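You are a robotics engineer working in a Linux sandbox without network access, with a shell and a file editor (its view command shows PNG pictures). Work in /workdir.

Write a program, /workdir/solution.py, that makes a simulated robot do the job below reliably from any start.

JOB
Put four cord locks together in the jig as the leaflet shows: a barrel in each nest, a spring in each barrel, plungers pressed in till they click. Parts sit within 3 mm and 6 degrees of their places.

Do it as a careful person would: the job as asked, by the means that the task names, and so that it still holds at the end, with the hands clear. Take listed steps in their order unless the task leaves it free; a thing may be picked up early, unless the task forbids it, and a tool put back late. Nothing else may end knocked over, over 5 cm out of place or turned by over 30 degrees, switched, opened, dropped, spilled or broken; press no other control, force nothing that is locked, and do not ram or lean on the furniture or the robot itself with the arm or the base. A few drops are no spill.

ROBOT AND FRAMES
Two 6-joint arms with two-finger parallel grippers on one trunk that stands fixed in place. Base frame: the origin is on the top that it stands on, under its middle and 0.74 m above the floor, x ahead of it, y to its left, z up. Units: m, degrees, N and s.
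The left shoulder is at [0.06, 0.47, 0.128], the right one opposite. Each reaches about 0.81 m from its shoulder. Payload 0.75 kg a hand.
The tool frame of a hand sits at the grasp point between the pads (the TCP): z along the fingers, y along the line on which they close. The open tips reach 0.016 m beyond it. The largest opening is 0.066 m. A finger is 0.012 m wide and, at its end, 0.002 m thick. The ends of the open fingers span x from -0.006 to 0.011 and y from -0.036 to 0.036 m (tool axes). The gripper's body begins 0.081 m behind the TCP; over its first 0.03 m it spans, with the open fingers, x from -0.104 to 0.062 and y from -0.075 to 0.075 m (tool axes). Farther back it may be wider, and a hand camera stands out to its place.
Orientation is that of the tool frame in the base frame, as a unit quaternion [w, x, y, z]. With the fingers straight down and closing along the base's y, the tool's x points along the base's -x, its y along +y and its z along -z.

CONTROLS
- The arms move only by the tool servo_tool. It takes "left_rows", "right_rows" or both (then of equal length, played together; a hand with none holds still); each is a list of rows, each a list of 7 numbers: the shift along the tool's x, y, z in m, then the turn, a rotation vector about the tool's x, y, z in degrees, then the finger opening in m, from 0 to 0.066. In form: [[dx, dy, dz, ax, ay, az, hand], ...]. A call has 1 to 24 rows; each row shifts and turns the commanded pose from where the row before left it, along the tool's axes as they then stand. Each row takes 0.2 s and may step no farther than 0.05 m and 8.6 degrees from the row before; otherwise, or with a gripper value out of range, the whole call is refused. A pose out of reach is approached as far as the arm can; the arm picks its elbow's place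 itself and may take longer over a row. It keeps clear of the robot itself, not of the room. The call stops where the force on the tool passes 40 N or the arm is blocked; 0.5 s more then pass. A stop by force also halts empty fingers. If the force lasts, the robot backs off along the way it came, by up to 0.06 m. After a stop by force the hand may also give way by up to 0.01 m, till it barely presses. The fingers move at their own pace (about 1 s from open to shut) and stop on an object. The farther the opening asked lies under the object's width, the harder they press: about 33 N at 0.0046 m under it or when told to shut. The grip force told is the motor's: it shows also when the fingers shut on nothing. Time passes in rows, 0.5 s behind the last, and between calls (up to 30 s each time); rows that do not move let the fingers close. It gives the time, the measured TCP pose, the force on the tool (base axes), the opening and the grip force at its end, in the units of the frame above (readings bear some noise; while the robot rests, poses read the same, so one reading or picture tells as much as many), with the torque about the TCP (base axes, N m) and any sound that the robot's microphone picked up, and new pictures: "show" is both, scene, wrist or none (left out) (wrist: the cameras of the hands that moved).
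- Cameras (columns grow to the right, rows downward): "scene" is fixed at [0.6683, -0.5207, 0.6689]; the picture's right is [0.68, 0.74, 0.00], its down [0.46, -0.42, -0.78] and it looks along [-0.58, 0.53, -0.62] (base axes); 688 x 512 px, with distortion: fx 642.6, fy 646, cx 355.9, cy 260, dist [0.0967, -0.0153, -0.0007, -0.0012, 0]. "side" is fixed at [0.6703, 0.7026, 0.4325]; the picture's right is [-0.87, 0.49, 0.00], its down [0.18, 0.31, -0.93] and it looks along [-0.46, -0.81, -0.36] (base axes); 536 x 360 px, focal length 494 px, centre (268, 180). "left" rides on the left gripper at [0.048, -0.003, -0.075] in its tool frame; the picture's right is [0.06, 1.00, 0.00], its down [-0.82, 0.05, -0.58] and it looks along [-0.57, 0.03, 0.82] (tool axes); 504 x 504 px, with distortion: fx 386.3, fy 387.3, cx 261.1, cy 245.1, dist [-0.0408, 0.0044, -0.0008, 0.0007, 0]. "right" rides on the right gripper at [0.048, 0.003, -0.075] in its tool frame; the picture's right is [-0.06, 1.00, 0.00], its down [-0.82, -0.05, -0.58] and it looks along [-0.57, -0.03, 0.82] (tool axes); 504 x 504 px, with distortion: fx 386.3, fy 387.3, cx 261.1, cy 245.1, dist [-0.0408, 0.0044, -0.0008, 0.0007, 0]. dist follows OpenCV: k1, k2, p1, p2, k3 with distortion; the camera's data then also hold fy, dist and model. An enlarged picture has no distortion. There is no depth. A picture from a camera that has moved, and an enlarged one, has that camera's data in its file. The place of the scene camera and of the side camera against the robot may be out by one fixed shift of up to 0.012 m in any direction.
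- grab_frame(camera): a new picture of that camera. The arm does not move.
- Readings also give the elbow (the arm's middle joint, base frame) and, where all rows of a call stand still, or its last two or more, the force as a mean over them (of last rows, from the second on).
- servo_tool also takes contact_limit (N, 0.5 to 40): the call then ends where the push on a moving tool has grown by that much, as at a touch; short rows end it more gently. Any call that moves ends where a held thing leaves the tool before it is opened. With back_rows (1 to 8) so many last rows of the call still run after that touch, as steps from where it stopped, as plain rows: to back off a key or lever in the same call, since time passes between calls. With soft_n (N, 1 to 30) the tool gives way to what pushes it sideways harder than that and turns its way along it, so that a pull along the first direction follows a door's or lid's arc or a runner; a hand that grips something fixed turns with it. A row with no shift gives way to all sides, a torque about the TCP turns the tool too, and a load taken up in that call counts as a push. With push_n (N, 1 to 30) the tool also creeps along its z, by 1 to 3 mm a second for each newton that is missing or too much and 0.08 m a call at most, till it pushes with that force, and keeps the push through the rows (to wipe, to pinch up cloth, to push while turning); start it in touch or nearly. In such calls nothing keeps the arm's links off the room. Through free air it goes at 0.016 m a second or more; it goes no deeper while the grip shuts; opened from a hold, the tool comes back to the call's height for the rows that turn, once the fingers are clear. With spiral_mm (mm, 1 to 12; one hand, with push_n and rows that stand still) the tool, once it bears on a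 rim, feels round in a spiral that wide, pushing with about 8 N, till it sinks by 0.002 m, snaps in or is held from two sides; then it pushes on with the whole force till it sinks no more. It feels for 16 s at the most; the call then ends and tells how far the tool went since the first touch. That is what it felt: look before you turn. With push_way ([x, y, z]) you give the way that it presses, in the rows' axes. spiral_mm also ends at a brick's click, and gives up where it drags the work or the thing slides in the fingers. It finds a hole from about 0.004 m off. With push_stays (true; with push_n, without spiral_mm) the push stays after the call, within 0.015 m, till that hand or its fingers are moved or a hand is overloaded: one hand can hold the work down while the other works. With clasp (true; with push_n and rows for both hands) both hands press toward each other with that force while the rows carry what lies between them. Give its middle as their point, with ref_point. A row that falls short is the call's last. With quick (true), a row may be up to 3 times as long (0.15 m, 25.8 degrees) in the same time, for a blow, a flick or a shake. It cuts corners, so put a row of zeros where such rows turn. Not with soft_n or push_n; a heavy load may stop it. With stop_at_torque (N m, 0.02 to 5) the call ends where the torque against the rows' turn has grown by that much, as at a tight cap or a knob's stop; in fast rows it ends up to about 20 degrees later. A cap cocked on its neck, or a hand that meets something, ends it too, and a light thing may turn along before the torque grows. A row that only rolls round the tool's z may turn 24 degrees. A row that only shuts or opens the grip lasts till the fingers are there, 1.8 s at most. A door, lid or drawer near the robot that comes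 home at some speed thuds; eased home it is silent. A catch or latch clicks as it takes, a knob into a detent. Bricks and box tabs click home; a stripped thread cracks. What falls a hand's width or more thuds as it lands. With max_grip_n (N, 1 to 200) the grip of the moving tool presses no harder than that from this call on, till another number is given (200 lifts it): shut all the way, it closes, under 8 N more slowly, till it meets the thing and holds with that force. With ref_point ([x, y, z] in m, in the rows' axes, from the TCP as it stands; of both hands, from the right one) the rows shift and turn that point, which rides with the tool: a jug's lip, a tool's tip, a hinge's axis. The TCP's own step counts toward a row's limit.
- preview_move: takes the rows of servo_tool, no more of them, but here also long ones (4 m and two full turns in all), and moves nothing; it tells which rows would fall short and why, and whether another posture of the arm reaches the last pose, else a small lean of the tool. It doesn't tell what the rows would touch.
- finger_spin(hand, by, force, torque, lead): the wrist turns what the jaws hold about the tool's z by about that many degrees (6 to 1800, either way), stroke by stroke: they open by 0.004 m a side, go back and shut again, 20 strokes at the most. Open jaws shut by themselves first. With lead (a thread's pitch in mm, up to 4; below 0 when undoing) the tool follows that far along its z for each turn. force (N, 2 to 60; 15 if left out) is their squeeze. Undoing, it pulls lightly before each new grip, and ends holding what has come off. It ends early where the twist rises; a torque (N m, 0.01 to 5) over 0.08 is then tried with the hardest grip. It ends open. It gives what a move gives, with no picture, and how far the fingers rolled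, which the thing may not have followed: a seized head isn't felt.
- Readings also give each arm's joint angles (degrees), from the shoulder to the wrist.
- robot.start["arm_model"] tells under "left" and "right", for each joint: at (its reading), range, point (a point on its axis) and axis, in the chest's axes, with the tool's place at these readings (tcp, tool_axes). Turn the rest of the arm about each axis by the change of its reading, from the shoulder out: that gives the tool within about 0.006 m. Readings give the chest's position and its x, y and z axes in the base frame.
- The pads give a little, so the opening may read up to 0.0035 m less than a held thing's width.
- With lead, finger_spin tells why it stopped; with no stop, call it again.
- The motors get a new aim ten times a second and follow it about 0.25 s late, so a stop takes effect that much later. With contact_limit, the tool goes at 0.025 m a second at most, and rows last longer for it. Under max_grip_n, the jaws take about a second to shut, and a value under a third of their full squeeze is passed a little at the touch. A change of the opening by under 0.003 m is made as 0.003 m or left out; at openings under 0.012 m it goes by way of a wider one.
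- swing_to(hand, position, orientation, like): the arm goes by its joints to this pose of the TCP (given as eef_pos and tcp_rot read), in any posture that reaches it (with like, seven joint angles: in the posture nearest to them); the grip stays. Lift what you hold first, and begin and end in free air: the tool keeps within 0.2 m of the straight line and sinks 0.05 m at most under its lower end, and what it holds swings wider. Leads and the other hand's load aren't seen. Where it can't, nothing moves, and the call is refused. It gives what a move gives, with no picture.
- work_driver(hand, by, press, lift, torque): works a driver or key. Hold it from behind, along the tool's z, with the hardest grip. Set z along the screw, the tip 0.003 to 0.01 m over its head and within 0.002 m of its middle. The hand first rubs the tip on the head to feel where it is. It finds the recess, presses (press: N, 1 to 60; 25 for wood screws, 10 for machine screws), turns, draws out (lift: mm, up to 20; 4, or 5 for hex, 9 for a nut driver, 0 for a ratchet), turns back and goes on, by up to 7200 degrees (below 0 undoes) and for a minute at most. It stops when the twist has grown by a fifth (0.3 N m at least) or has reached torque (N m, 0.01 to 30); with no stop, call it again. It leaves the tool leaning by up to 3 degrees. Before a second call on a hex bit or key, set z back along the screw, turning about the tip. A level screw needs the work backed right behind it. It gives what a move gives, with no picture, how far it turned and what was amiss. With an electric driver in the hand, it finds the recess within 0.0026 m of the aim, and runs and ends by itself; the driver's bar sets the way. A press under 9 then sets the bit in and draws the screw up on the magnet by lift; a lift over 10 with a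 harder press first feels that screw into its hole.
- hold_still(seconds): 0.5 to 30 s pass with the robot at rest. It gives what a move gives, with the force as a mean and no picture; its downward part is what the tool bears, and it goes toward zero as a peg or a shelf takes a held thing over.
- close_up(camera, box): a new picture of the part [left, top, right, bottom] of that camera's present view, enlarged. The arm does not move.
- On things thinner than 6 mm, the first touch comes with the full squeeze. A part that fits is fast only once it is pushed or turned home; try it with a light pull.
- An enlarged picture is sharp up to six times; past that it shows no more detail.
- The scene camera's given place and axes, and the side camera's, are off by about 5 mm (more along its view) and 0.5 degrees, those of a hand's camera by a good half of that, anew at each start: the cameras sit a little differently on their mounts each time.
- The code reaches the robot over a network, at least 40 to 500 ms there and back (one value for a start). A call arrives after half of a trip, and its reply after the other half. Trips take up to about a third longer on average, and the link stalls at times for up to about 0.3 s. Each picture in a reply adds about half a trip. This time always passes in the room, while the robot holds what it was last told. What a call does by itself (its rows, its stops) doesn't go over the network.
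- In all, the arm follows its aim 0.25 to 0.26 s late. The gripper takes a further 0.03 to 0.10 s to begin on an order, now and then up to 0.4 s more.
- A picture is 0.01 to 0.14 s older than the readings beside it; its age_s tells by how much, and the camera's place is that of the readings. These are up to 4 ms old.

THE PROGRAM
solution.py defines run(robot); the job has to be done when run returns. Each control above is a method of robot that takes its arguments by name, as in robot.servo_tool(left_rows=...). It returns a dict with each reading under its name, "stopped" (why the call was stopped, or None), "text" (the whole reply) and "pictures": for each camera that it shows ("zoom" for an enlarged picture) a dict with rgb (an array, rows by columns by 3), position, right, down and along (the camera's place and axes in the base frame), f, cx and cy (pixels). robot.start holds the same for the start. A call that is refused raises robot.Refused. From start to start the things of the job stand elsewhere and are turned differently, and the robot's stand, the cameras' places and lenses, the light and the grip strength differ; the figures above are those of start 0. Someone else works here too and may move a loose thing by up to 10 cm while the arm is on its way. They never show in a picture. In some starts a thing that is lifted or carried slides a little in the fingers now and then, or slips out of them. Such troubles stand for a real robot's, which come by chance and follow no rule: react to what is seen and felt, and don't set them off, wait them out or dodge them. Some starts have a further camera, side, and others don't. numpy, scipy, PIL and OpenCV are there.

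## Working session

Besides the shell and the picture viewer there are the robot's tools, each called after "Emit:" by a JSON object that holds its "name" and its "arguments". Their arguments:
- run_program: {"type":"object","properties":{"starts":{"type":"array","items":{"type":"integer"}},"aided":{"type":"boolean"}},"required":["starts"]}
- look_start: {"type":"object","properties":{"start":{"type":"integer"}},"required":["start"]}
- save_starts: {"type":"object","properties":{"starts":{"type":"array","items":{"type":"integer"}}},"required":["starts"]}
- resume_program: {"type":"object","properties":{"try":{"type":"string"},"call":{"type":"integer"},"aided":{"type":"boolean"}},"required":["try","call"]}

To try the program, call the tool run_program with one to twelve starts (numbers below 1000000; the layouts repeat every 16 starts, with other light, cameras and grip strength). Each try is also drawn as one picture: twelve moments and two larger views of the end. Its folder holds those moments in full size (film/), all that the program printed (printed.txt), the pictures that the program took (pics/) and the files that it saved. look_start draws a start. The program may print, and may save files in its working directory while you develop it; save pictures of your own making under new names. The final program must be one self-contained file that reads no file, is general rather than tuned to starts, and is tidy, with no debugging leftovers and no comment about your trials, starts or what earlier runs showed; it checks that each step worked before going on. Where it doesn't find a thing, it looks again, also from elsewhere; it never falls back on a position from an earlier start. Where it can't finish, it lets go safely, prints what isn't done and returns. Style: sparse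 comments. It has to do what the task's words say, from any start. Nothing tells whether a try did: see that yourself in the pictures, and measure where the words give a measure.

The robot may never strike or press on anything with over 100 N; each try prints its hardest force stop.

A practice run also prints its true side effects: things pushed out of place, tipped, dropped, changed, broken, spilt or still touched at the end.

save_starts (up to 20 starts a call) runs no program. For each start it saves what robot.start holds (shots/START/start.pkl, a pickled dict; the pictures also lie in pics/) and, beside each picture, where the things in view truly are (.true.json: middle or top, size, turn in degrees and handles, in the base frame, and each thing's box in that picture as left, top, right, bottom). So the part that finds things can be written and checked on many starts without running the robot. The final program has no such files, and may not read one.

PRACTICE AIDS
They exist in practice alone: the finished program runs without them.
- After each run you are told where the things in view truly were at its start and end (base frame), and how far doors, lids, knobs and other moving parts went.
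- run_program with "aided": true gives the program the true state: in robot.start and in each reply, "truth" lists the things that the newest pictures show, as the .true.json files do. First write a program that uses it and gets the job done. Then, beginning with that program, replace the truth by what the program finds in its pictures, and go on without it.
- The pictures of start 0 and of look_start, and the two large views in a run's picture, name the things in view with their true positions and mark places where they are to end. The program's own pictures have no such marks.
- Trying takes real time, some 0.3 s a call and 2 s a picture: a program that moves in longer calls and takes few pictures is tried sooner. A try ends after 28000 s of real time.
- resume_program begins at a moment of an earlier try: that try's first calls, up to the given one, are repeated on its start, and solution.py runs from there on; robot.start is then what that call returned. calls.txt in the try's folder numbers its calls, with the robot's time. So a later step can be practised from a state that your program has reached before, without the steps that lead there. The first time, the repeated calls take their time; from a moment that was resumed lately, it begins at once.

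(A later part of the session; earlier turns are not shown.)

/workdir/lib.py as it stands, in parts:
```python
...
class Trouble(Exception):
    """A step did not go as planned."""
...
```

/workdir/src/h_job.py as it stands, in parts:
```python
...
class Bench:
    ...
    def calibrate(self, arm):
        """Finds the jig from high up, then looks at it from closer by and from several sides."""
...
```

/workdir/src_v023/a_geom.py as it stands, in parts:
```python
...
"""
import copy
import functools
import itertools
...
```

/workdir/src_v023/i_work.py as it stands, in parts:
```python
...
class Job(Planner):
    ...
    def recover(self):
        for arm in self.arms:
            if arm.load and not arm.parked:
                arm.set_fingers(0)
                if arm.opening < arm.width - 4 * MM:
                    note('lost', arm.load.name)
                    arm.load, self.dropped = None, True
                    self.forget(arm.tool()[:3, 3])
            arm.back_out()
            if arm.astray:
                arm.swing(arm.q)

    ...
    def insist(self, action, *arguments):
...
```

```bash
cd /workdir && python3 - <<'E'
p='src/i_work.py'; s=open(p).read()
s=s.replace('''        for arm in self.arms:
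            self.insist(self.calibrate, arm)
''','''        waiting = list(self.arms)
        for arm in self.arms * 3:
            if arm in waiting:
                with contextlib.suppress(Trouble):
                    self.recover()
                    self.calibrate(arm)
                    waiting.remove(arm)
        if waiting:
            raise Trouble('the %s camera does not find the jig' % waiting[0].name)
''')
open(p,'w').write(s)
p='src/a_geom.py'; s=open(p).read()
s=s.replace('import copy\n','import contextlib\nimport copy\n'); open(p,'w').write(s)
E
head -30 src/a_geom.py; ./build.sh; cat > tmp/ext.py <<'E'
import cv2,numpy as np
np.set_printoptions(precision=2,suppress=True,linewidth=200)
R=[]
for s in range(1000,1060):
    for c in('left','right'):
        rgb=cv2.imread(f'shots/{s}/pics/000_{c}.png')[...,::-1]
        t=cv2.GaussianBlur(np.log(rgb.astype(np.float32)+20),(0,0),1.4); r,g,b=np.moveaxis(t,2,0)
        fin=np.r_[t[380:470,40:70].reshape(-1,3),t[380:470,460:490].reshape(-1,3)]
        gray=rgb[...,1].astype(np.float32); noise=np.median(np.abs(gray-cv2.GaussianBlur(gray,(0,0),1.5)))
        lap=np.percentile(np.abs(cv2.Sobel(cv2.GaussianBlur(g,(0,0),0.1),cv2.CV_32F,1,0,scale=1/8)),99.8)
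        t0=np.log(gray+20); g1=np.hypot(*np.gradient(cv2.GaussianBlur(t0,(0,0),0.5))); g2=np.hypot(*np.gradient(cv2.GaussianBlur(t0,(0,0),2.5)))
        sharp=np.percentile(g1,99.7)/np.percentile(g2,99.7)
        R.append([s,c=='right',np.median(fin[:,0]-fin[:,1]),np.median(fin[:,1]-fin[:,2]),rgb.mean(),noise,sharp])
R=np.array(R)
for k,n in ((2,'r-g'),(3,'g-b'),(4,'mean'),(5,'noise'),(6,'sharp')):
    o=R[np.argsort(R[:,k])]; print(n,'low',[('%d%s'%(x[0],'lr'[int(x[1])]),round(x[k],2)) for x in o[:5]],'high',[('%d%s'%(x[0],'lr'[int(x[1])]),round(x[k],2)) for x in o[-5:]])
E
./py tmp/ext.py | sed 's/np.float64//g'
```

```text
"""Assembles four cord locks in the jig: barrels, then springs, then plungers.

The arms' readings are only roughly right, so every grasp and every insertion is steered by
the hand camera: shape models are fitted to the edges in its picture, which gives the part and
its target in one frame.
"""
import contextlib
import copy
import functools
import itertools
import re

import cv2
import numpy as np
from scipy import ndimage
from scipy.spatial.transform import Rotation

MM = 0.001
DEG = np.pi / 180
UP = np.array([0.0, 0.0, 1.0])
DOWN = np.diag([-1.0, 1.0, -1.0])
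WIDE = 0.066


# ---------------------------------------------------------------- poses

def pose(position=(0, 0, 0), rotation=None):
    T = np.eye(4)
    T[:3, 3] = position
    if rotation is not None:
1754 lib.py
r-g low [('1001r', (-0.05)), ('1015r', (-0.05)), ('1021l', (-0.04)), ('1005l', (-0.04)), ('1037l', (-0.03))] high [('1029r', (0.09)), ('1052r', (0.09)), ('1038l', (0.1)), ('1023l', (0.1)), ('1000l', (0.14))]
g-b low [('1050r', (-0.03)), ('1044r', (-0.02)), ('1017r', (-0.0)), ('1005l', (0.0)), ('1001r', (0.0))] high [('1010r', (0.12)), ('1000r', (0.12)), ('1012l', (0.13)), ('1000l', (0.15)), ('1056l', (0.15))]
mean low [('1030r', (67.66)), ('1057l', (71.68)), ('1014r', (83.59)), ('1000l', (83.94)), ('1036l', (89.76))] high [('1023l', (158.35)), ('1045r', (158.68)), ('1009r', (163.39)), ('1033r', (168.9)), ('1004r', (180.58))]
noise low [('1056l', (0.49)), ('1003r', (0.5)), ('1024r', (0.52)), ('1020r', (0.52)), ('1042l', (0.53))] high [('1018l', (1.55)), ('1037l', (1.56)), ('1016r', (1.63)), ('1041l', (1.7)), ('1052l', (1.74))]
sharp low [('1025r', (1.93)), ('1011r', (1.94)), ('1019r', (1.97)), ('1049r', (1.99)), ('1006l', (2.0))] high [('1011l', (3.01)), ('1035r', (3.02)), ('1037r', (3.07)), ('1051r', (3.08)), ('1032r', (3.44))]
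```

Emit:
{"name": "run_program", "arguments": {"starts": [38,1000,1023,1004,1052,1050,1030,1033,1018,1025], "aided": true}}

```text
start 38: the program ran to its end; ended at 2069 s after 1621 calls; force stops 0; side effects: none; picture: runs/027_start38/film.png
truly, at the start (base frame, m): cord lock barrel middle [0.259, -0.132, 0.016], turned 118.0 degrees; steel spring middle [0.1, -0.271, 0.008], turned 127.0 degrees; cord lock barrel middle [0.307, -0.151, 0.016], turned 134.0 degrees; steel spring middle [0.205, -0.062, 0.008], turned 82.0 degrees; cord lock barrel middle [0.246, -0.226, 0.016], turned 96.0 degrees; steel spring middle [-0.032, -0.167, 0.008], turned 106.0 degrees; cord lock barrel middle [0.134, -0.201, 0.016], turned 93.0 degrees; steel spring middle [0.066, -0.239, 0.008], turned 55.0 degrees; cord lock plunger middle [0.248, 0.205, 0.014], turned 118.0 degrees; cord lock plunger middle [0.036, 0.233, 0.014], turned 82.0 degrees; cord lock plunger middle [0.162, 0.203, 0.014], turned 68.0 degrees; cord lock plunger middle [0.168, 0.295, 0.014], turned 123.0 degrees
truly, at the end (base frame, m): cord lock barrel middle [0.126, 0.094, 0.026], turned 90.0 degrees; cord lock barrel middle [0.126, -0.074, 0.026], turned -90.0 degrees; steel spring middle [0.125, 0.094, 0.031], turned 172.0 degrees; cord lock barrel middle [0.126, 0.038, 0.026], turned 90.0 degrees; steel spring middle [0.125, 0.039, 0.021], turned -73.0 degrees; cord lock barrel middle [0.126, -0.018, 0.026], turned 90.0 degrees; cord lock plunger middle [0.126, -0.074, 0.043], turned 90.0 degrees; cord lock plunger middle [0.126, 0.038, 0.043], turned 89.0 degrees; cord lock plunger middle [0.126, -0.018, 0.043], turned -89.0 degrees; cord lock plunger middle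 [0.232, 0.168, 0.014], turned 90.0 degrees
Stopped: no plunger could be put into nest 4
Not done: the plunger in nest 4

start 1000: the program ran to its end; ended at 967 s after 622 calls; force stops 0; side effects: none; picture: runs/027_start1000/film.png
truly, at the start (base frame, m): cord lock barrel middle [0.032, 0.321, 0.016], turned -99.0 degrees; steel spring middle [0.184, 0.283, 0.008], turned -55.0 degrees; cord lock barrel middle [-0.012, 0.21, 0.016], turned -88.0 degrees; steel spring middle [0.041, 0.164, 0.008], turned -73.0 degrees; cord lock barrel middle [0.134, 0.342, 0.016], turned -96.0 degrees; steel spring middle [0.184, 0.352, 0.008], turned -72.0 degrees; cord lock barrel middle [0.033, 0.117, 0.016], turned -51.0 degrees; steel spring middle [0.147, 0.283, 0.008], turned -55.0 degrees; cord lock plunger middle [0.063, -0.162, 0.014], turned -115.0 degrees; cord lock plunger middle [0.022, -0.23, 0.014], turned -77.0 degrees; cord lock plunger middle [0.112, -0.181, 0.014], turned -89.0 degrees; cord lock plunger middle [0.2, -0.129, 0.014], turned -62.0 degrees; shock cord reel middle [0.5, -0.43, 0.043], turned 30.0 degrees; shock cord reel middle [0.52, -0.31, 0.043], turned 154.0 degrees; leaflet middle [0.385, 0.064, 0.133], turned -83.0 degrees
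truly, at the end (base frame, m): cord lock barrel middle [0.124, 0.068, 0.026], turned 90.0 degrees; cord lock barrel middle [0.124, 0.012, 0.026], turned -90.0 degrees; cord lock barrel middle [0.124, 0.124, 0.026], turned -89.0 degrees; steel spring middle [0.125, 0.124, 0.021], turned 27.0 degrees; cord lock barrel middle [0.124, -0.044, 0.026], turned 90.0 degrees; steel spring middle [0.124, 0.069, 0.021], turned 135.0 degrees; cord lock plunger middle [0.124, -0.044, 0.043], turned -89.0 degrees; cord lock plunger middle [0.124, 0.012, 0.043], turned -90.0 degrees; cord lock plunger middle [0.124, 0.068, 0.043], turned -89.0 degrees; cord lock plunger middle [0.124, 0.124, 0.043], turned -90.0 degrees; shock cord reel middle [0.5, -0.43, 0.043], turned 30.0 degrees; shock cord reel middle [0.52, -0.31, 0.043], turned 154.0 degrees; leaflet middle [0.385, 0.064, 0.133], turned -83.0 degrees
All four cord locks are put together.

start 1023: the program ran to its end; ended at 870 s after 684 calls; force stops 0; side effects: none; picture: runs/027_start1023/film.png
truly, at the start (base frame, m): cord lock barrel middle [0.284, -0.261, 0.016], turned 104.0 degrees; steel spring middle [0.137, -0.277, 0.008], turned 125.0 degrees; cord lock barrel middle [0.207, -0.089, 0.016], turned 60.0 degrees; steel spring middle [0.097, -0.229, 0.008], turned 98.0 degrees; cord lock barrel middle [0.284, -0.184, 0.016], turned 47.0 degrees; steel spring middle [0.005, -0.285, 0.008], turned 60.0 degrees; cord lock barrel middle [0.257, -0.087, 0.016], turned 61.0 degrees; steel spring middle [-0.02, -0.206, 0.008], turned 92.0 degrees; cord lock plunger middle [0.046, 0.094, 0.014], turned 115.0 degrees; cord lock plunger middle [0.2, 0.293, 0.014], turned 121.0 degrees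; cord lock plunger middle [0.191, 0.198, 0.014], turned 71.0 degrees; cord lock plunger middle [0.146, 0.19, 0.014], turned 100.0 degrees
truly, at the end (base frame, m): cord lock barrel middle [0.126, -0.074, 0.026], turned 90.0 degrees; steel spring middle [0.127, -0.018, 0.021], turned 8.0 degrees; cord lock barrel middle [0.126, 0.094, 0.026], turned 90.0 degrees; steel spring middle [0.126, 0.038, 0.021], turned -160.0 degrees; cord lock barrel middle [0.126, -0.018, 0.026], turned -90.0 degrees; cord lock barrel middle [0.126, 0.038, 0.026], turned 90.0 degrees; steel spring middle [0.127, 0.094, 0.021], turned -68.0 degrees; cord lock plunger middle [0.126, -0.074, 0.043], turned 89.0 degrees; cord lock plunger middle [0.126, 0.094, 0.043], turned 89.0 degrees; cord lock plunger middle [0.126, -0.018, 0.043], turned 91.0 degrees; cord lock plunger middle [0.126, 0.038, 0.043], turned 91.0 degrees
All four cord locks are put together.

start 1004: the program ran to its end; ended at 941 s after 599 calls; force stops 0; side effects: none; picture: runs/027_start1004/film.png
truly, at the start (base frame, m): cord lock barrel middle [-0.009, 0.332, 0.016], turned -104.0 degrees; steel spring middle [0.124, 0.221, 0.008], turned -96.0 degrees; cord lock barrel middle [-0.039, 0.239, 0.016], turned -55.0 degrees; steel spring middle [0.176, 0.229, 0.008], turned -113.0 degrees; cord lock barrel middle [0.105, 0.343, 0.016], turned -78.0 degrees; cord lock barrel middle [0.193, 0.168, 0.016], turned -71.0 degrees; steel spring middle [0.142, 0.253, 0.008], turned -96.0 degrees; cord lock plunger middle [-0.019, -0.162, 0.014], turned -63.0 degrees; cord lock plunger middle [0.213, -0.206, 0.014], turned -122.0 degrees; cord lock plunger middle [0.25, -0.125, 0.014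], turned -100.0 degrees; cord lock plunger middle [0.038, -0.225, 0.014], turned -86.0 degrees; shock cord reel middle [0.5, -0.43, 0.043], turned 30.0 degrees; shock cord reel middle [0.52, -0.31, 0.043], turned 154.0 degrees; leaflet middle [0.378, 0.134, 0.133], turned -86.0 degrees
truly, at the end (base frame, m): cord lock barrel middle [0.124, 0.124, 0.026], turned -90.0 degrees; steel spring middle [0.124, 0.012, 0.021], turned 10.0 degrees; cord lock barrel middle [0.124, 0.068, 0.026], turned 90.0 degrees; cord lock barrel middle [0.124, 0.012, 0.026], turned 90.0 degrees; steel spring middle [0.124, 0.123, 0.021], turned 61.0 degrees; cord lock barrel middle [0.124, -0.044, 0.026], turned -90.0 degrees; steel spring middle [0.124, 0.068, 0.021], turned -7.0 degrees; cord lock plunger middle [0.124, 0.068, 0.043], turned -90.0 degrees; cord lock plunger middle [0.124, 0.012, 0.043], turned -90.0 degrees; cord lock plunger middle [0.124, 0.124, 0.043], turned -90.0 degrees; cord lock plunger middle [0.124, -0.044, 0.043], turned -91.0 degrees; shock cord reel middle [0.5, -0.43, 0.043], turned 30.0 degrees; shock cord reel middle [0.52, -0.31, 0.043], turned 154.0 degrees; leaflet middle [0.378, 0.134, 0.133], turned -86.0 degrees
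All four cord locks are put together.

start 1052: the program ran to its end; ended at 844 s after 611 calls; force stops 0; side effects: none; picture: runs/027_start1052/film.png
truly, at the start (base frame, m): cord lock barrel middle [-0.009, 0.332, 0.016], turned -104.0 degrees; steel spring middle [0.124, 0.221, 0.008], turned -96.0 degrees; cord lock barrel middle [-0.039, 0.239, 0.016], turned -55.0 degrees; steel spring middle [0.176, 0.229, 0.008], turned -113.0 degrees; cord lock barrel middle [0.105, 0.343, 0.016], turned -78.0 degrees; steel spring middle [0.142, 0.329, 0.008], turned -93.0 degrees; cord lock barrel middle [0.193, 0.168, 0.016], turned -71.0 degrees; steel spring middle [0.142, 0.253, 0.008], turned -96.0 degrees; cord lock plunger middle [-0.019, -0.162, 0.014], turned -63.0 degrees; cord lock plunger middle [0.213, -0.206, 0.014], turned -122.0 degrees; cord lock plunger middle [0.25, -0.125, 0.014], turned -100.0 degrees; cord lock plunger middle [0.038, -0.225, 0.014], turned -86.0 degrees; shock cord reel middle [0.5, -0.43, 0.043], turned 30.0 degrees; shock cord reel middle [0.52, -0.31, 0.043], turned 154.0 degrees; leaflet middle [0.378, 0.134, 0.133], turned -86.0 degrees
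truly, at the end (base frame, m): cord lock barrel middle [0.124, 0.068, 0.026], turned -90.0 degrees; steel spring middle [0.124, 0.012, 0.021], turned 7.0 degrees; cord lock barrel middle [0.124, 0.124, 0.026], turned -90.0 degrees; cord lock barrel middle [0.124, 0.012, 0.026], turned 90.0 degrees; steel spring middle [0.124, 0.124, 0.021], turned 94.0 degrees; cord lock barrel middle [0.124, -0.044, 0.026], turned -90.0 degrees; steel spring middle [0.123, 0.069, 0.021], turned -20.0 degrees; cord lock plunger middle [0.124, 0.068, 0.043], turned -90.0 degrees; cord lock plunger middle [0.124, 0.012, 0.043], turned -90.0 degrees; cord lock plunger middle [0.124, 0.124, 0.043], turned -91.0 degrees; cord lock plunger middle [0.124, -0.044, 0.043], turned -90.0 degrees; shock cord reel middle [0.5, -0.43, 0.043], turned 30.0 degrees; shock cord reel middle [0.52, -0.31, 0.043], turned 154.0 degrees; leaflet middle [0.378, 0.134, 0.133], turned -86.0 degrees
All four cord locks are put together.

start 1050: the program ran to its end; ended at 927 s after 599 calls; force stops 0; side effects: none; picture: runs/027_start1050/film.png
truly, at the start (base frame, m): cord lock barrel middle [0.244, -0.269, 0.016], turned 59.0 degrees; steel spring middle [0.119, -0.215, 0.008], turned 62.0 degrees; cord lock barrel middle [0.274, -0.068, 0.016], turned 84.0 degrees; steel spring middle [0.139, -0.159, 0.008], turned 67.0 degrees; cord lock barrel middle [0.224, -0.176, 0.016], turned 108.0 degrees; steel spring middle [0.123, -0.288, 0.008], turned 56.0 degrees; cord lock barrel middle [0.172, -0.233, 0.016], turned 98.0 degrees; steel spring middle [0.055, -0.175, 0.008], turned 98.0 degrees; cord lock plunger middle [0.064, 0.144, 0.014], turned 94.0 degrees;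 cord lock plunger middle [0.069, 0.208, 0.014], turned 126.0 degrees; cord lock plunger middle [0.041, 0.091, 0.014], turned 115.0 degrees; cord lock plunger middle [0.227, 0.245, 0.014], turned 69.0 degrees
truly, at the end (base frame, m): cord lock barrel middle [0.126, -0.018, 0.026], turned 90.0 degrees; cord lock barrel middle [0.126, -0.074, 0.026], turned 89.0 degrees; cord lock barrel middle [0.126, 0.038, 0.026], turned -90.0 degrees; cord lock barrel middle [0.126, 0.094, 0.026], turned -90.0 degrees; cord lock plunger middle [0.126, -0.018, 0.043], turned 90.0 degrees; cord lock plunger middle [0.126, 0.038, 0.043], turned -89.0 degrees; cord lock plunger middle [0.126, 0.094, 0.043], turned 91.0 degrees; cord lock plunger middle [0.126, -0.074, 0.043], turned -92.0 degrees
All four cord locks are put together.

start 1030: the program ran to its end; ended at 754 s after 598 calls; force stops 0; side effects: none; picture: runs/027_start1030/film.png
truly, at the start (base frame, m): cord lock barrel middle [0.259, -0.132, 0.016], turned 118.0 degrees; steel spring middle [0.1, -0.271, 0.008], turned 127.0 degrees; cord lock barrel middle [0.307, -0.151, 0.016], turned 134.0 degrees; steel spring middle [0.205, -0.062, 0.008], turned 82.0 degrees; cord lock barrel middle [0.245, -0.226, 0.016], turned 96.0 degrees; steel spring middle [-0.032, -0.167, 0.008], turned 106.0 degrees; cord lock barrel middle [0.134, -0.201, 0.016], turned 93.0 degrees; steel spring middle [0.066, -0.239, 0.008], turned 55.0 degrees; cord lock plunger middle [0.248, 0.205, 0.014], turned 117.0 degrees; cord lock plunger middle [0.036, 0.233, 0.014], turned 82.0 degrees; cord lock plunger middle [0.162, 0.203, 0.014], turned 68.0 degrees; cord lock plunger middle [0.169, 0.295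, 0.014], turned 123.0 degrees
truly, at the end (base frame, m): cord lock barrel middle [0.126, 0.094, 0.026], turned -90.0 degrees; cord lock barrel middle [0.126, -0.074, 0.026], turned 90.0 degrees; cord lock barrel middle [0.126, -0.018, 0.026], turned 90.0 degrees; cord lock barrel middle [0.126, 0.038, 0.026], turned 90.0 degrees; cord lock plunger middle [0.126, -0.018, 0.043], turned 91.0 degrees; cord lock plunger middle [0.126, 0.038, 0.043], turned 90.0 degrees; cord lock plunger middle [0.126, -0.074, 0.043], turned -91.0 degrees; cord lock plunger middle [0.126, 0.094, 0.043], turned 90.0 degrees
All four cord locks are put together.

start 1033: the program ran to its end; ended at 1042 s after 920 calls; force stops 0; side effects: none; picture: runs/027_start1033/film.png
truly, at the start (base frame, m): cord lock barrel middle [0.124, 0.342, 0.016], turned -75.0 degrees; steel spring middle [0.097, 0.279, 0.008], turned -114.0 degrees; cord lock barrel middle [-0.023, 0.133, 0.016], turned -82.0 degrees; steel spring middle [0.261, 0.195, 0.008], turned -126.0 degrees; cord lock barrel middle [-0.001, 0.204, 0.016], turned -69.0 degrees; steel spring middle [0.263, 0.303, 0.008], turned -53.0 degrees; cord lock barrel middle [0.028, 0.114, 0.016], turned -50.0 degrees; steel spring middle [0.207, 0.105, 0.008], turned -77.0 degrees; cord lock plunger middle [0.193, -0.171, 0.014], turned -69.0 degrees; cord lock plunger middle [0.078, -0.235, 0.014], turned -114.0 degrees; cord lock plunger middle [0.022, -0.116, 0.014], turned -104.0 degrees; cord lock plunger middle [0.154, -0.266, 0.014], turned -63.0 degrees; shock cord reel middle [0.5, -0.43, 0.043], turned 30.0 degrees; shock cord reel middle [0.52, -0.31, 0.043], turned 154.0 degrees
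truly, at the end (base frame, m): cord lock barrel middle [0.124, 0.124, 0.026], turned -90.0 degrees; cord lock barrel middle [0.124, 0.068, 0.026], turned -90.0 degrees; cord lock barrel middle [0.124, -0.044, 0.026], turned 90.0 degrees; steel spring middle [0.124, 0.068, 0.021], turned 17.0 degrees; cord lock barrel middle [0.124, 0.012, 0.026], turned -90.0 degrees; cord lock plunger middle [0.26, 0.142, 0.014], turned 120.0 degrees; cord lock plunger middle [0.078, -0.235, 0.014], turned -114.0 degrees; cord lock plunger middle [0.022, -0.116, 0.014], turned -104.0 degrees; cord lock plunger middle [0.154, -0.266, 0.014], turned -63.0 degrees; shock cord reel middle [0.5, -0.43, 0.043], turned 30.0 degrees; shock cord reel middle [0.52, -0.31, 0.043], turned 154.0 degrees
Stopped: no plunger could be put into nest 4
Not done: the plunger in nest 1, the plunger in nest 2, the plunger in nest 3, the plunger in nest 4

start 1018: the program ran to its end; ended at 780 s after 605 calls; force stops 0; side effects: none; picture: runs/027_start1018/film.png
truly, at the start (base frame, m): cord lock barrel middle [0.244, -0.269, 0.016], turned 59.0 degrees; steel spring middle [0.119, -0.215, 0.008], turned 62.0 degrees; cord lock barrel middle [0.274, -0.068, 0.016], turned 84.0 degrees; steel spring middle [0.139, -0.159, 0.008], turned 67.0 degrees; cord lock barrel middle [0.224, -0.176, 0.016], turned 108.0 degrees; steel spring middle [0.123, -0.288, 0.008], turned 56.0 degrees; cord lock barrel middle [0.172, -0.233, 0.016], turned 98.0 degrees; steel spring middle [0.055, -0.175, 0.008], turned 98.0 degrees; cord lock plunger middle [0.064, 0.144, 0.014], turned 94.0 degrees; cord lock plunger middle [0.069, 0.208, 0.014], turned 126.0 degrees; cord lock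 plunger middle [0.041, 0.091, 0.014], turned 115.0 degrees; cord lock plunger middle [0.227, 0.245, 0.014], turned 69.0 degrees
truly, at the end (base frame, m): cord lock barrel middle [0.126, -0.074, 0.026], turned 90.0 degrees; cord lock barrel middle [0.126, 0.038, 0.026], turned -90.0 degrees; cord lock barrel middle [0.126, 0.094, 0.026], turned 90.0 degrees; cord lock barrel middle [0.126, -0.018, 0.026], turned 90.0 degrees; cord lock plunger middle [0.126, -0.018, 0.043], turned -89.0 degrees; cord lock plunger middle [0.126, 0.038, 0.043], turned 91.0 degrees; cord lock plunger middle [0.126, 0.094, 0.043], turned 91.0 degrees; cord lock plunger middle [0.126, -0.074, 0.043], turned -90.0 degrees
All four cord locks are put together.

start 1025: the program ran to its end; ended at 960 s after 676 calls; force stops 0; side effects: none; picture: runs/027_start1025/film.png
truly, at the start (base frame, m): cord lock barrel middle [-0.001, 0.338, 0.016], turned -119.0 degrees; steel spring middle [0.056, 0.329, 0.008], turned -99.0 degrees; cord lock barrel middle [-0.018, 0.244, 0.016], turned -91.0 degrees; steel spring middle [0.253, 0.102, 0.008], turned -75.0 degrees; cord lock barrel middle [0.031, 0.188, 0.016], turned -95.0 degrees; steel spring middle [0.208, 0.333, 0.008], turned -79.0 degrees; cord lock barrel middle [0.086, 0.277, 0.016], turned -112.0 degrees; steel spring middle [0.264, 0.177, 0.008], turned -97.0 degrees; cord lock plunger middle [-0.002, -0.17, 0.014], turned -114.0 degrees; cord lock plunger middle [0.178, -0.098, 0.014], turned -92.0 degrees; cord lock plunger middle [0.276, -0.145, 0.014], turned -88.0 degrees; cord lock plunger middle [0.041, -0.09, 0.014], turned -58.0 degrees; shock cord reel middle [0.5, -0.43, 0.043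], turned 30.0 degrees; shock cord reel middle [0.52, -0.31, 0.043], turned 154.0 degrees; leaflet middle [0.447, 0.153, 0.133], turned -79.0 degrees
truly, at the end (base frame, m): cord lock barrel middle [0.124, 0.124, 0.026], turned -90.0 degrees; cord lock barrel middle [0.124, 0.068, 0.026], turned 90.0 degrees; cord lock barrel middle [0.124, -0.044, 0.026], turned -90.0 degrees; cord lock barrel middle [0.124, 0.012, 0.026], turned -90.0 degrees; cord lock plunger middle [0.124, 0.068, 0.043], turned 89.0 degrees; cord lock plunger middle [0.124, 0.124, 0.043], turned -90.0 degrees; cord lock plunger middle [0.124, 0.012, 0.043], turned 90.0 degrees; cord lock plunger middle [0.124, -0.044, 0.043], turned -90.0 degrees; shock cord reel middle [0.5, -0.43, 0.043], turned 30.0 degrees; shock cord reel middle [0.52, -0.31, 0.043], turned 154.0 degrees; leaflet middle [0.447, 0.153, 0.133], turned -79.0 degrees
All four cord locks are put together.
```

```bash
cd /workdir && cp -r src src_v027; grep -n -v '^   ring\|^   seated' runs/027_start38/notes.txt | sed -n '1,95p' | cut -c1-150
```

```text
1:fill barrel 3 [4.01 3.9  3.7  3.79]
2:   lower 29.1 0.0 [-0.69 -0.76] 0.3244 [0.8 1.  5.7]
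3:   lower 25.7 0.6 [-0.37 -0.28] 0.1937 [ 1.2 -0.3  5.4]
4:   lower 20.4 0.0 [-0.3  -0.27] 0.2589 [-0.8 -2.4  4.5]
5:   lower 16.7 0.3 [0.45 0.24] 0.2095 [1.  1.9 5.6]
6:   lower 12.7 0.3 [ 0.53 -0.11] 0.1325 [1.3 1.3 5.9]
7:   lower 10.0 1.6 [-0.64 -0.56] 0.1377 [1.2 0.7 5.8]
8:   lower 4.2 0.0 [-0.56 -0.36] 0.4099 [1.4 1.5 4.3]
9:   lower -0.6 0.0 [-0.85 -0.14] 0.1774 [-1.3 -3.5  4.5]
10:grip barrel right 0.0202 0.021 16.1957 [ 0.25 -1.17 -0.63  0.17  0.02 -0.2 ]
11:   load 0.819 0.819 [ 0.08  0.04 -0.13 -0.06  0.02  0.13]
12:   lower 13.1 0.0 [-0.65 -0.73] 0.1737 [1.4 5.4 3.9]
13:   lower 12.4 1.8 [-0.25 -0.73] 0.3208 [-0.8 -7.   1.1]
14:   lower 11.2 0.0 [ 0.25 -0.32] 0.2807 [-0.9 -3.4  3.6]
15:   lower 8.8 0.2 [-0.46  0.27] 0.2694 [ -2.8 -17.5  -0.2]
16:   lower 8.7 2.6 [-0.57  0.36] 0.1933 [-0.4 -2.   5.6]
17:   lower 5.4 1.8 [-0.59  0.17] 0.3951 [0.3 5.3 4.3]
18:   lower 3.4 2.2 [-0.21  0.15] 0.3682 [-0.5  0.9  5.6]
19:   lower 2.2 3.5 [-0.13  0.05] 0.2559 [0.3 2.9 5.7]
20:   lower 0.1 3.6 [-0.13  0.15] 0.2054 [-0.5 -6.2  2.8]
21:insert barrel right 3 0.5769 0.5 6.3248 15.5158 59.7166
23:fill barrel 2 [0.74 0.7  2.58]
24:   lower 28.6 0.2 [-0.94 -0.64] 0.1601 [-2.5 -1.3  3.8]
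25:   lower 24.2 0.0 [ 0.72 -0.25] 0.3618 [0.3 1.8 5. ]
26:   lower 21.4 1.2 [0.41 0.16] 0.1659 [ 1.5 -0.3  7.1]
27:   lower 17.9 1.6 [ 0.1  -0.44] 0.1637 [1.1 0.  6.6]
28:   lower 13.6 1.4 [0.07 0.55] 0.1647 [ 1.8 -0.8  5.9]
29:   lower 9.3 1.0 [-0.63 -0.06] 0.1294 [0.3 0.8 7.1]
30:   lower 4.9 0.7 [ 0.33 -0.28] 0.1438 [0.1 0.6 6.1]
31:   lower 0.6 0.4 [ 0.21 -0.59] 0.1978 [0.9 1.3 6.5]
32:grip barrel right 0.0228 0.024 0.3001 [ 0.23  0.72  0.49  0.01 -0.15 -0.13]
33:   load 0.8247 0.8247 [-0.12 -0.1   0.78  0.17 -0.    0.13]
34:   lower 23.4 0.0 [-0.26  0.25] 0.305 [0.  0.1 3.9]
35:   lower 20.6 0.0 [-1.05  0.16] 0.1613 [ 0.3 -8.3  1.2]
36:   lower 17.5 0.0 [-0.35 -0.14] 0.3518 [-1.9 -9.8  0.9]
37:   lower 14.1 0.0 [0.13 0.26] 0.1931 [ 0.  -2.5  2.6]
38:   lower 12.2 0.6 [0.02 0.46] 0.2304 [-0.2  2.   5. ]
39:   lower 10.4 0.0 [ 0.53 -0.82] 0.1487 [0.5 2.2 4.6]
40:   lower 7.6 0.0 [-0.28 -0.32] 0.1486 [0.9 1.2 4.6]
41:   lower 4.5 0.0 [-0.18 -0.12] 0.2224 [0.2 0.8 4.3]
42:   lower 2.3 0.3 [-0.09 -0.12] 0.3509 [0.6 3.1 4.4]
43:   lower 0.2 0.5 [ 0.   -0.32] 0.3323 [-1.3 -1.8  3.9]
44:insert barrel right 2 0.7144 0.5 9.8556 0.2234 59.1545
46:fill barrel 1 [0.42 1.91]
47:   lower 30.1 0.5 [ 0.28 -1.34] 0.5655 [-0.7  0.8  5.9]
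48:   lower 25.0 0.0 [1.15 0.24] 0.3623 [-0.1  0.5  6. ]
49:   lower 21.6 0.6 [1.03 0.1 ] 0.2906 [0.7 0.3 7.3]
50:   lower 17.0 0.0 [-0.25 -0.35] 0.345 [1.4 0.8 6.6]
51:   lower 13.1 0.2 [-0.05  0.34] 0.2172 [0.7 0.7 6.7]
52:   lower 8.9 0.0 [0.05 0.52] 0.3827 [0.  0.9 6.4]
53:   lower 4.8 0.0 [-0.03 -0.62] 0.3916 [-1.   0.7  5.9]
54:   lower 1.0 0.3 [1.15 0.06] 0.1563 [-0.5  1.7  6.7]
55:   lower -0.8 0.0 [ 0.45 -0.26] 0.2251 [0.9 0.8 6.9]
56:grip barrel right 0.0228 0.024 0.6151 [ 0.92  0.8  -0.6   0.13  0.06 -0.17]
57:   load 0.825 0.825 [-0.13 -0.08  0.89  0.21 -0.06  0.18]
58:   lower 20.0 0.0 [0.05 1.24] 0.4145 [-0.1 -1.3  3.7]
59:   lower 17.7 0.2 [-0.05  0.63] 0.0897 [0.5 2.  5.5]
60:   lower 14.8 0.0 [-0.42 -1.46] 0.3301 [1.2 2.5 5.2]
61:   lower 12.2 0.0 [-0.43 -1.46] 0.4362 [-1.  -3.7  4.3]
62:   lower 10.7 0.0 [-0.47  0.72] 0.1032 [-1.1 -0.6  5.2]
63:   lower 9.4 1.2 [0.01 1.22] 0.2628 [ 0.3  1.5 10.4]
64:   lower 8.9 3.2 [0.1  0.72] 0.3709 [ 3.   6.4 15.1]
65:   lower 9.2 6.0 [0.01 0.41] 0.3564 [-0.4 -3.5 11.7]
66:   lower 3.6 3.2 [-0.17 -0.77] 0.375 [0.1 2.  5.2]
67:   lower -0.2 2.0 [ 0.21 -0.59] 0.4316 [-1.6 -5.6  3.3]
68:insert barrel right 1 0.343 0.5 8.4663 0.2625 77.4023
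70:fill barrel 0 [1.88]
71:   lower 27.7 0.0 [ 0.46 -1.14] 0.1835 [1.8 0.7 6.1]
72:   lower 22.3 0.0 [-1.28 -2.51] 0.6243 [-2.1 -3.8  3.5]
73:   lower 19.1 0.9 [-0.25  0.73] 0.4293 [ 0.  -2.2  4.8]
74:   lower 13.4 0.0 [-1.68 -0.59] 0.4046 [-4.9 -5.8  3.5]
75:   lower 8.8 0.0 [-0.3  -1.16] 0.323 [-7.3 -7.3  2.9]
76:   lower 6.7 1.9 [1.23 1.18] 0.5294 [-3.1 -4.   3.8]
77:   lower 2.3 1.5 [ 0.67 -0.69] 0.146 [-6.3 -4.9  0.5]
78:   lower -0.8 0.0 [-0.63 -1.11] 0.5651 [-3.  -7.8  3.3]
79:grip barrel right 0.0232 0.024 15.7153 [-0.27  0.68 -0.64 -0.15 -0.19 -0.07]
80:   load 0.8575 0.8575 [-0.92 -0.09 -0.62  0.03 -0.08  0.01]
81:   lower 18.2 0.0 [-0.41  0.51] 0.2166 [ 0.  -0.8  5.9]
82:   lower 15.7 0.0 [-0.23  0.8 ] 0.0575 [0.6 0.9 4.7]
83:   lower 12.4 0.0 [-0.45 -0.62] 0.1801 [-0.8  2.2  5.4]
84:   lower 10.3 0.0 [-0.57 -0.63] 0.2201 [-0.5 -1.8  4.5]
85:   lower 8.5 0.7 [-0.09 -0.14] 0.2294 [0.5 0.3 4.9]
86:   lower 6.5 1.2 [-0.11 -0.24] 0.1971 [0.5 2.1 5.5]
87:   lower 3.1 0.4 [-0.12 -0.36] 0.2432 [-3.1 -5.6  3.8]
88:   lower 1.0 0.8 [-0.42 -0.07] 0.4048 [-0.6 -0.2  4.7]
89:   lower -0.6 0.2 [-0.25 -0.47] 0.1908 [-1.7  1.8  6.1]
90:insert barrel right 0 -0.085 0.5 5.1148 15.6163 90.4327
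92:fill spring 3 [3.58 3.57 1.2  3.6 ]
93:   lower 31.0 0.0 [-0.26  0.86] 0.3641 [-2.   4.1  1.6]
94:   lower 27.3 0.4 [-0.4  -0.85] 0.5024 [ 1.2 -3.9  4.2]
95:   lower 21.7 0.0 [-0.38  0.85] 0.453 [-2.8 11.2  1.4]
96:   lower 20.1 2.4 [-0.3  -1.15] 0.5625 [ 1.2 -6.3  4.6]
97:   lower 17.2 3.5 [-0.3   0.05] 0.3427 [ 2.3 -3.7  5. ]
98:   lower 10.7 1.0 [-0.71  1.87] 0.5274 [ 1.1 -4.6  5.4]
99:   lower 5.4 0.0 [-1.39  0.41] 0.3299 [ 0.9 -2.6  4.7]
```

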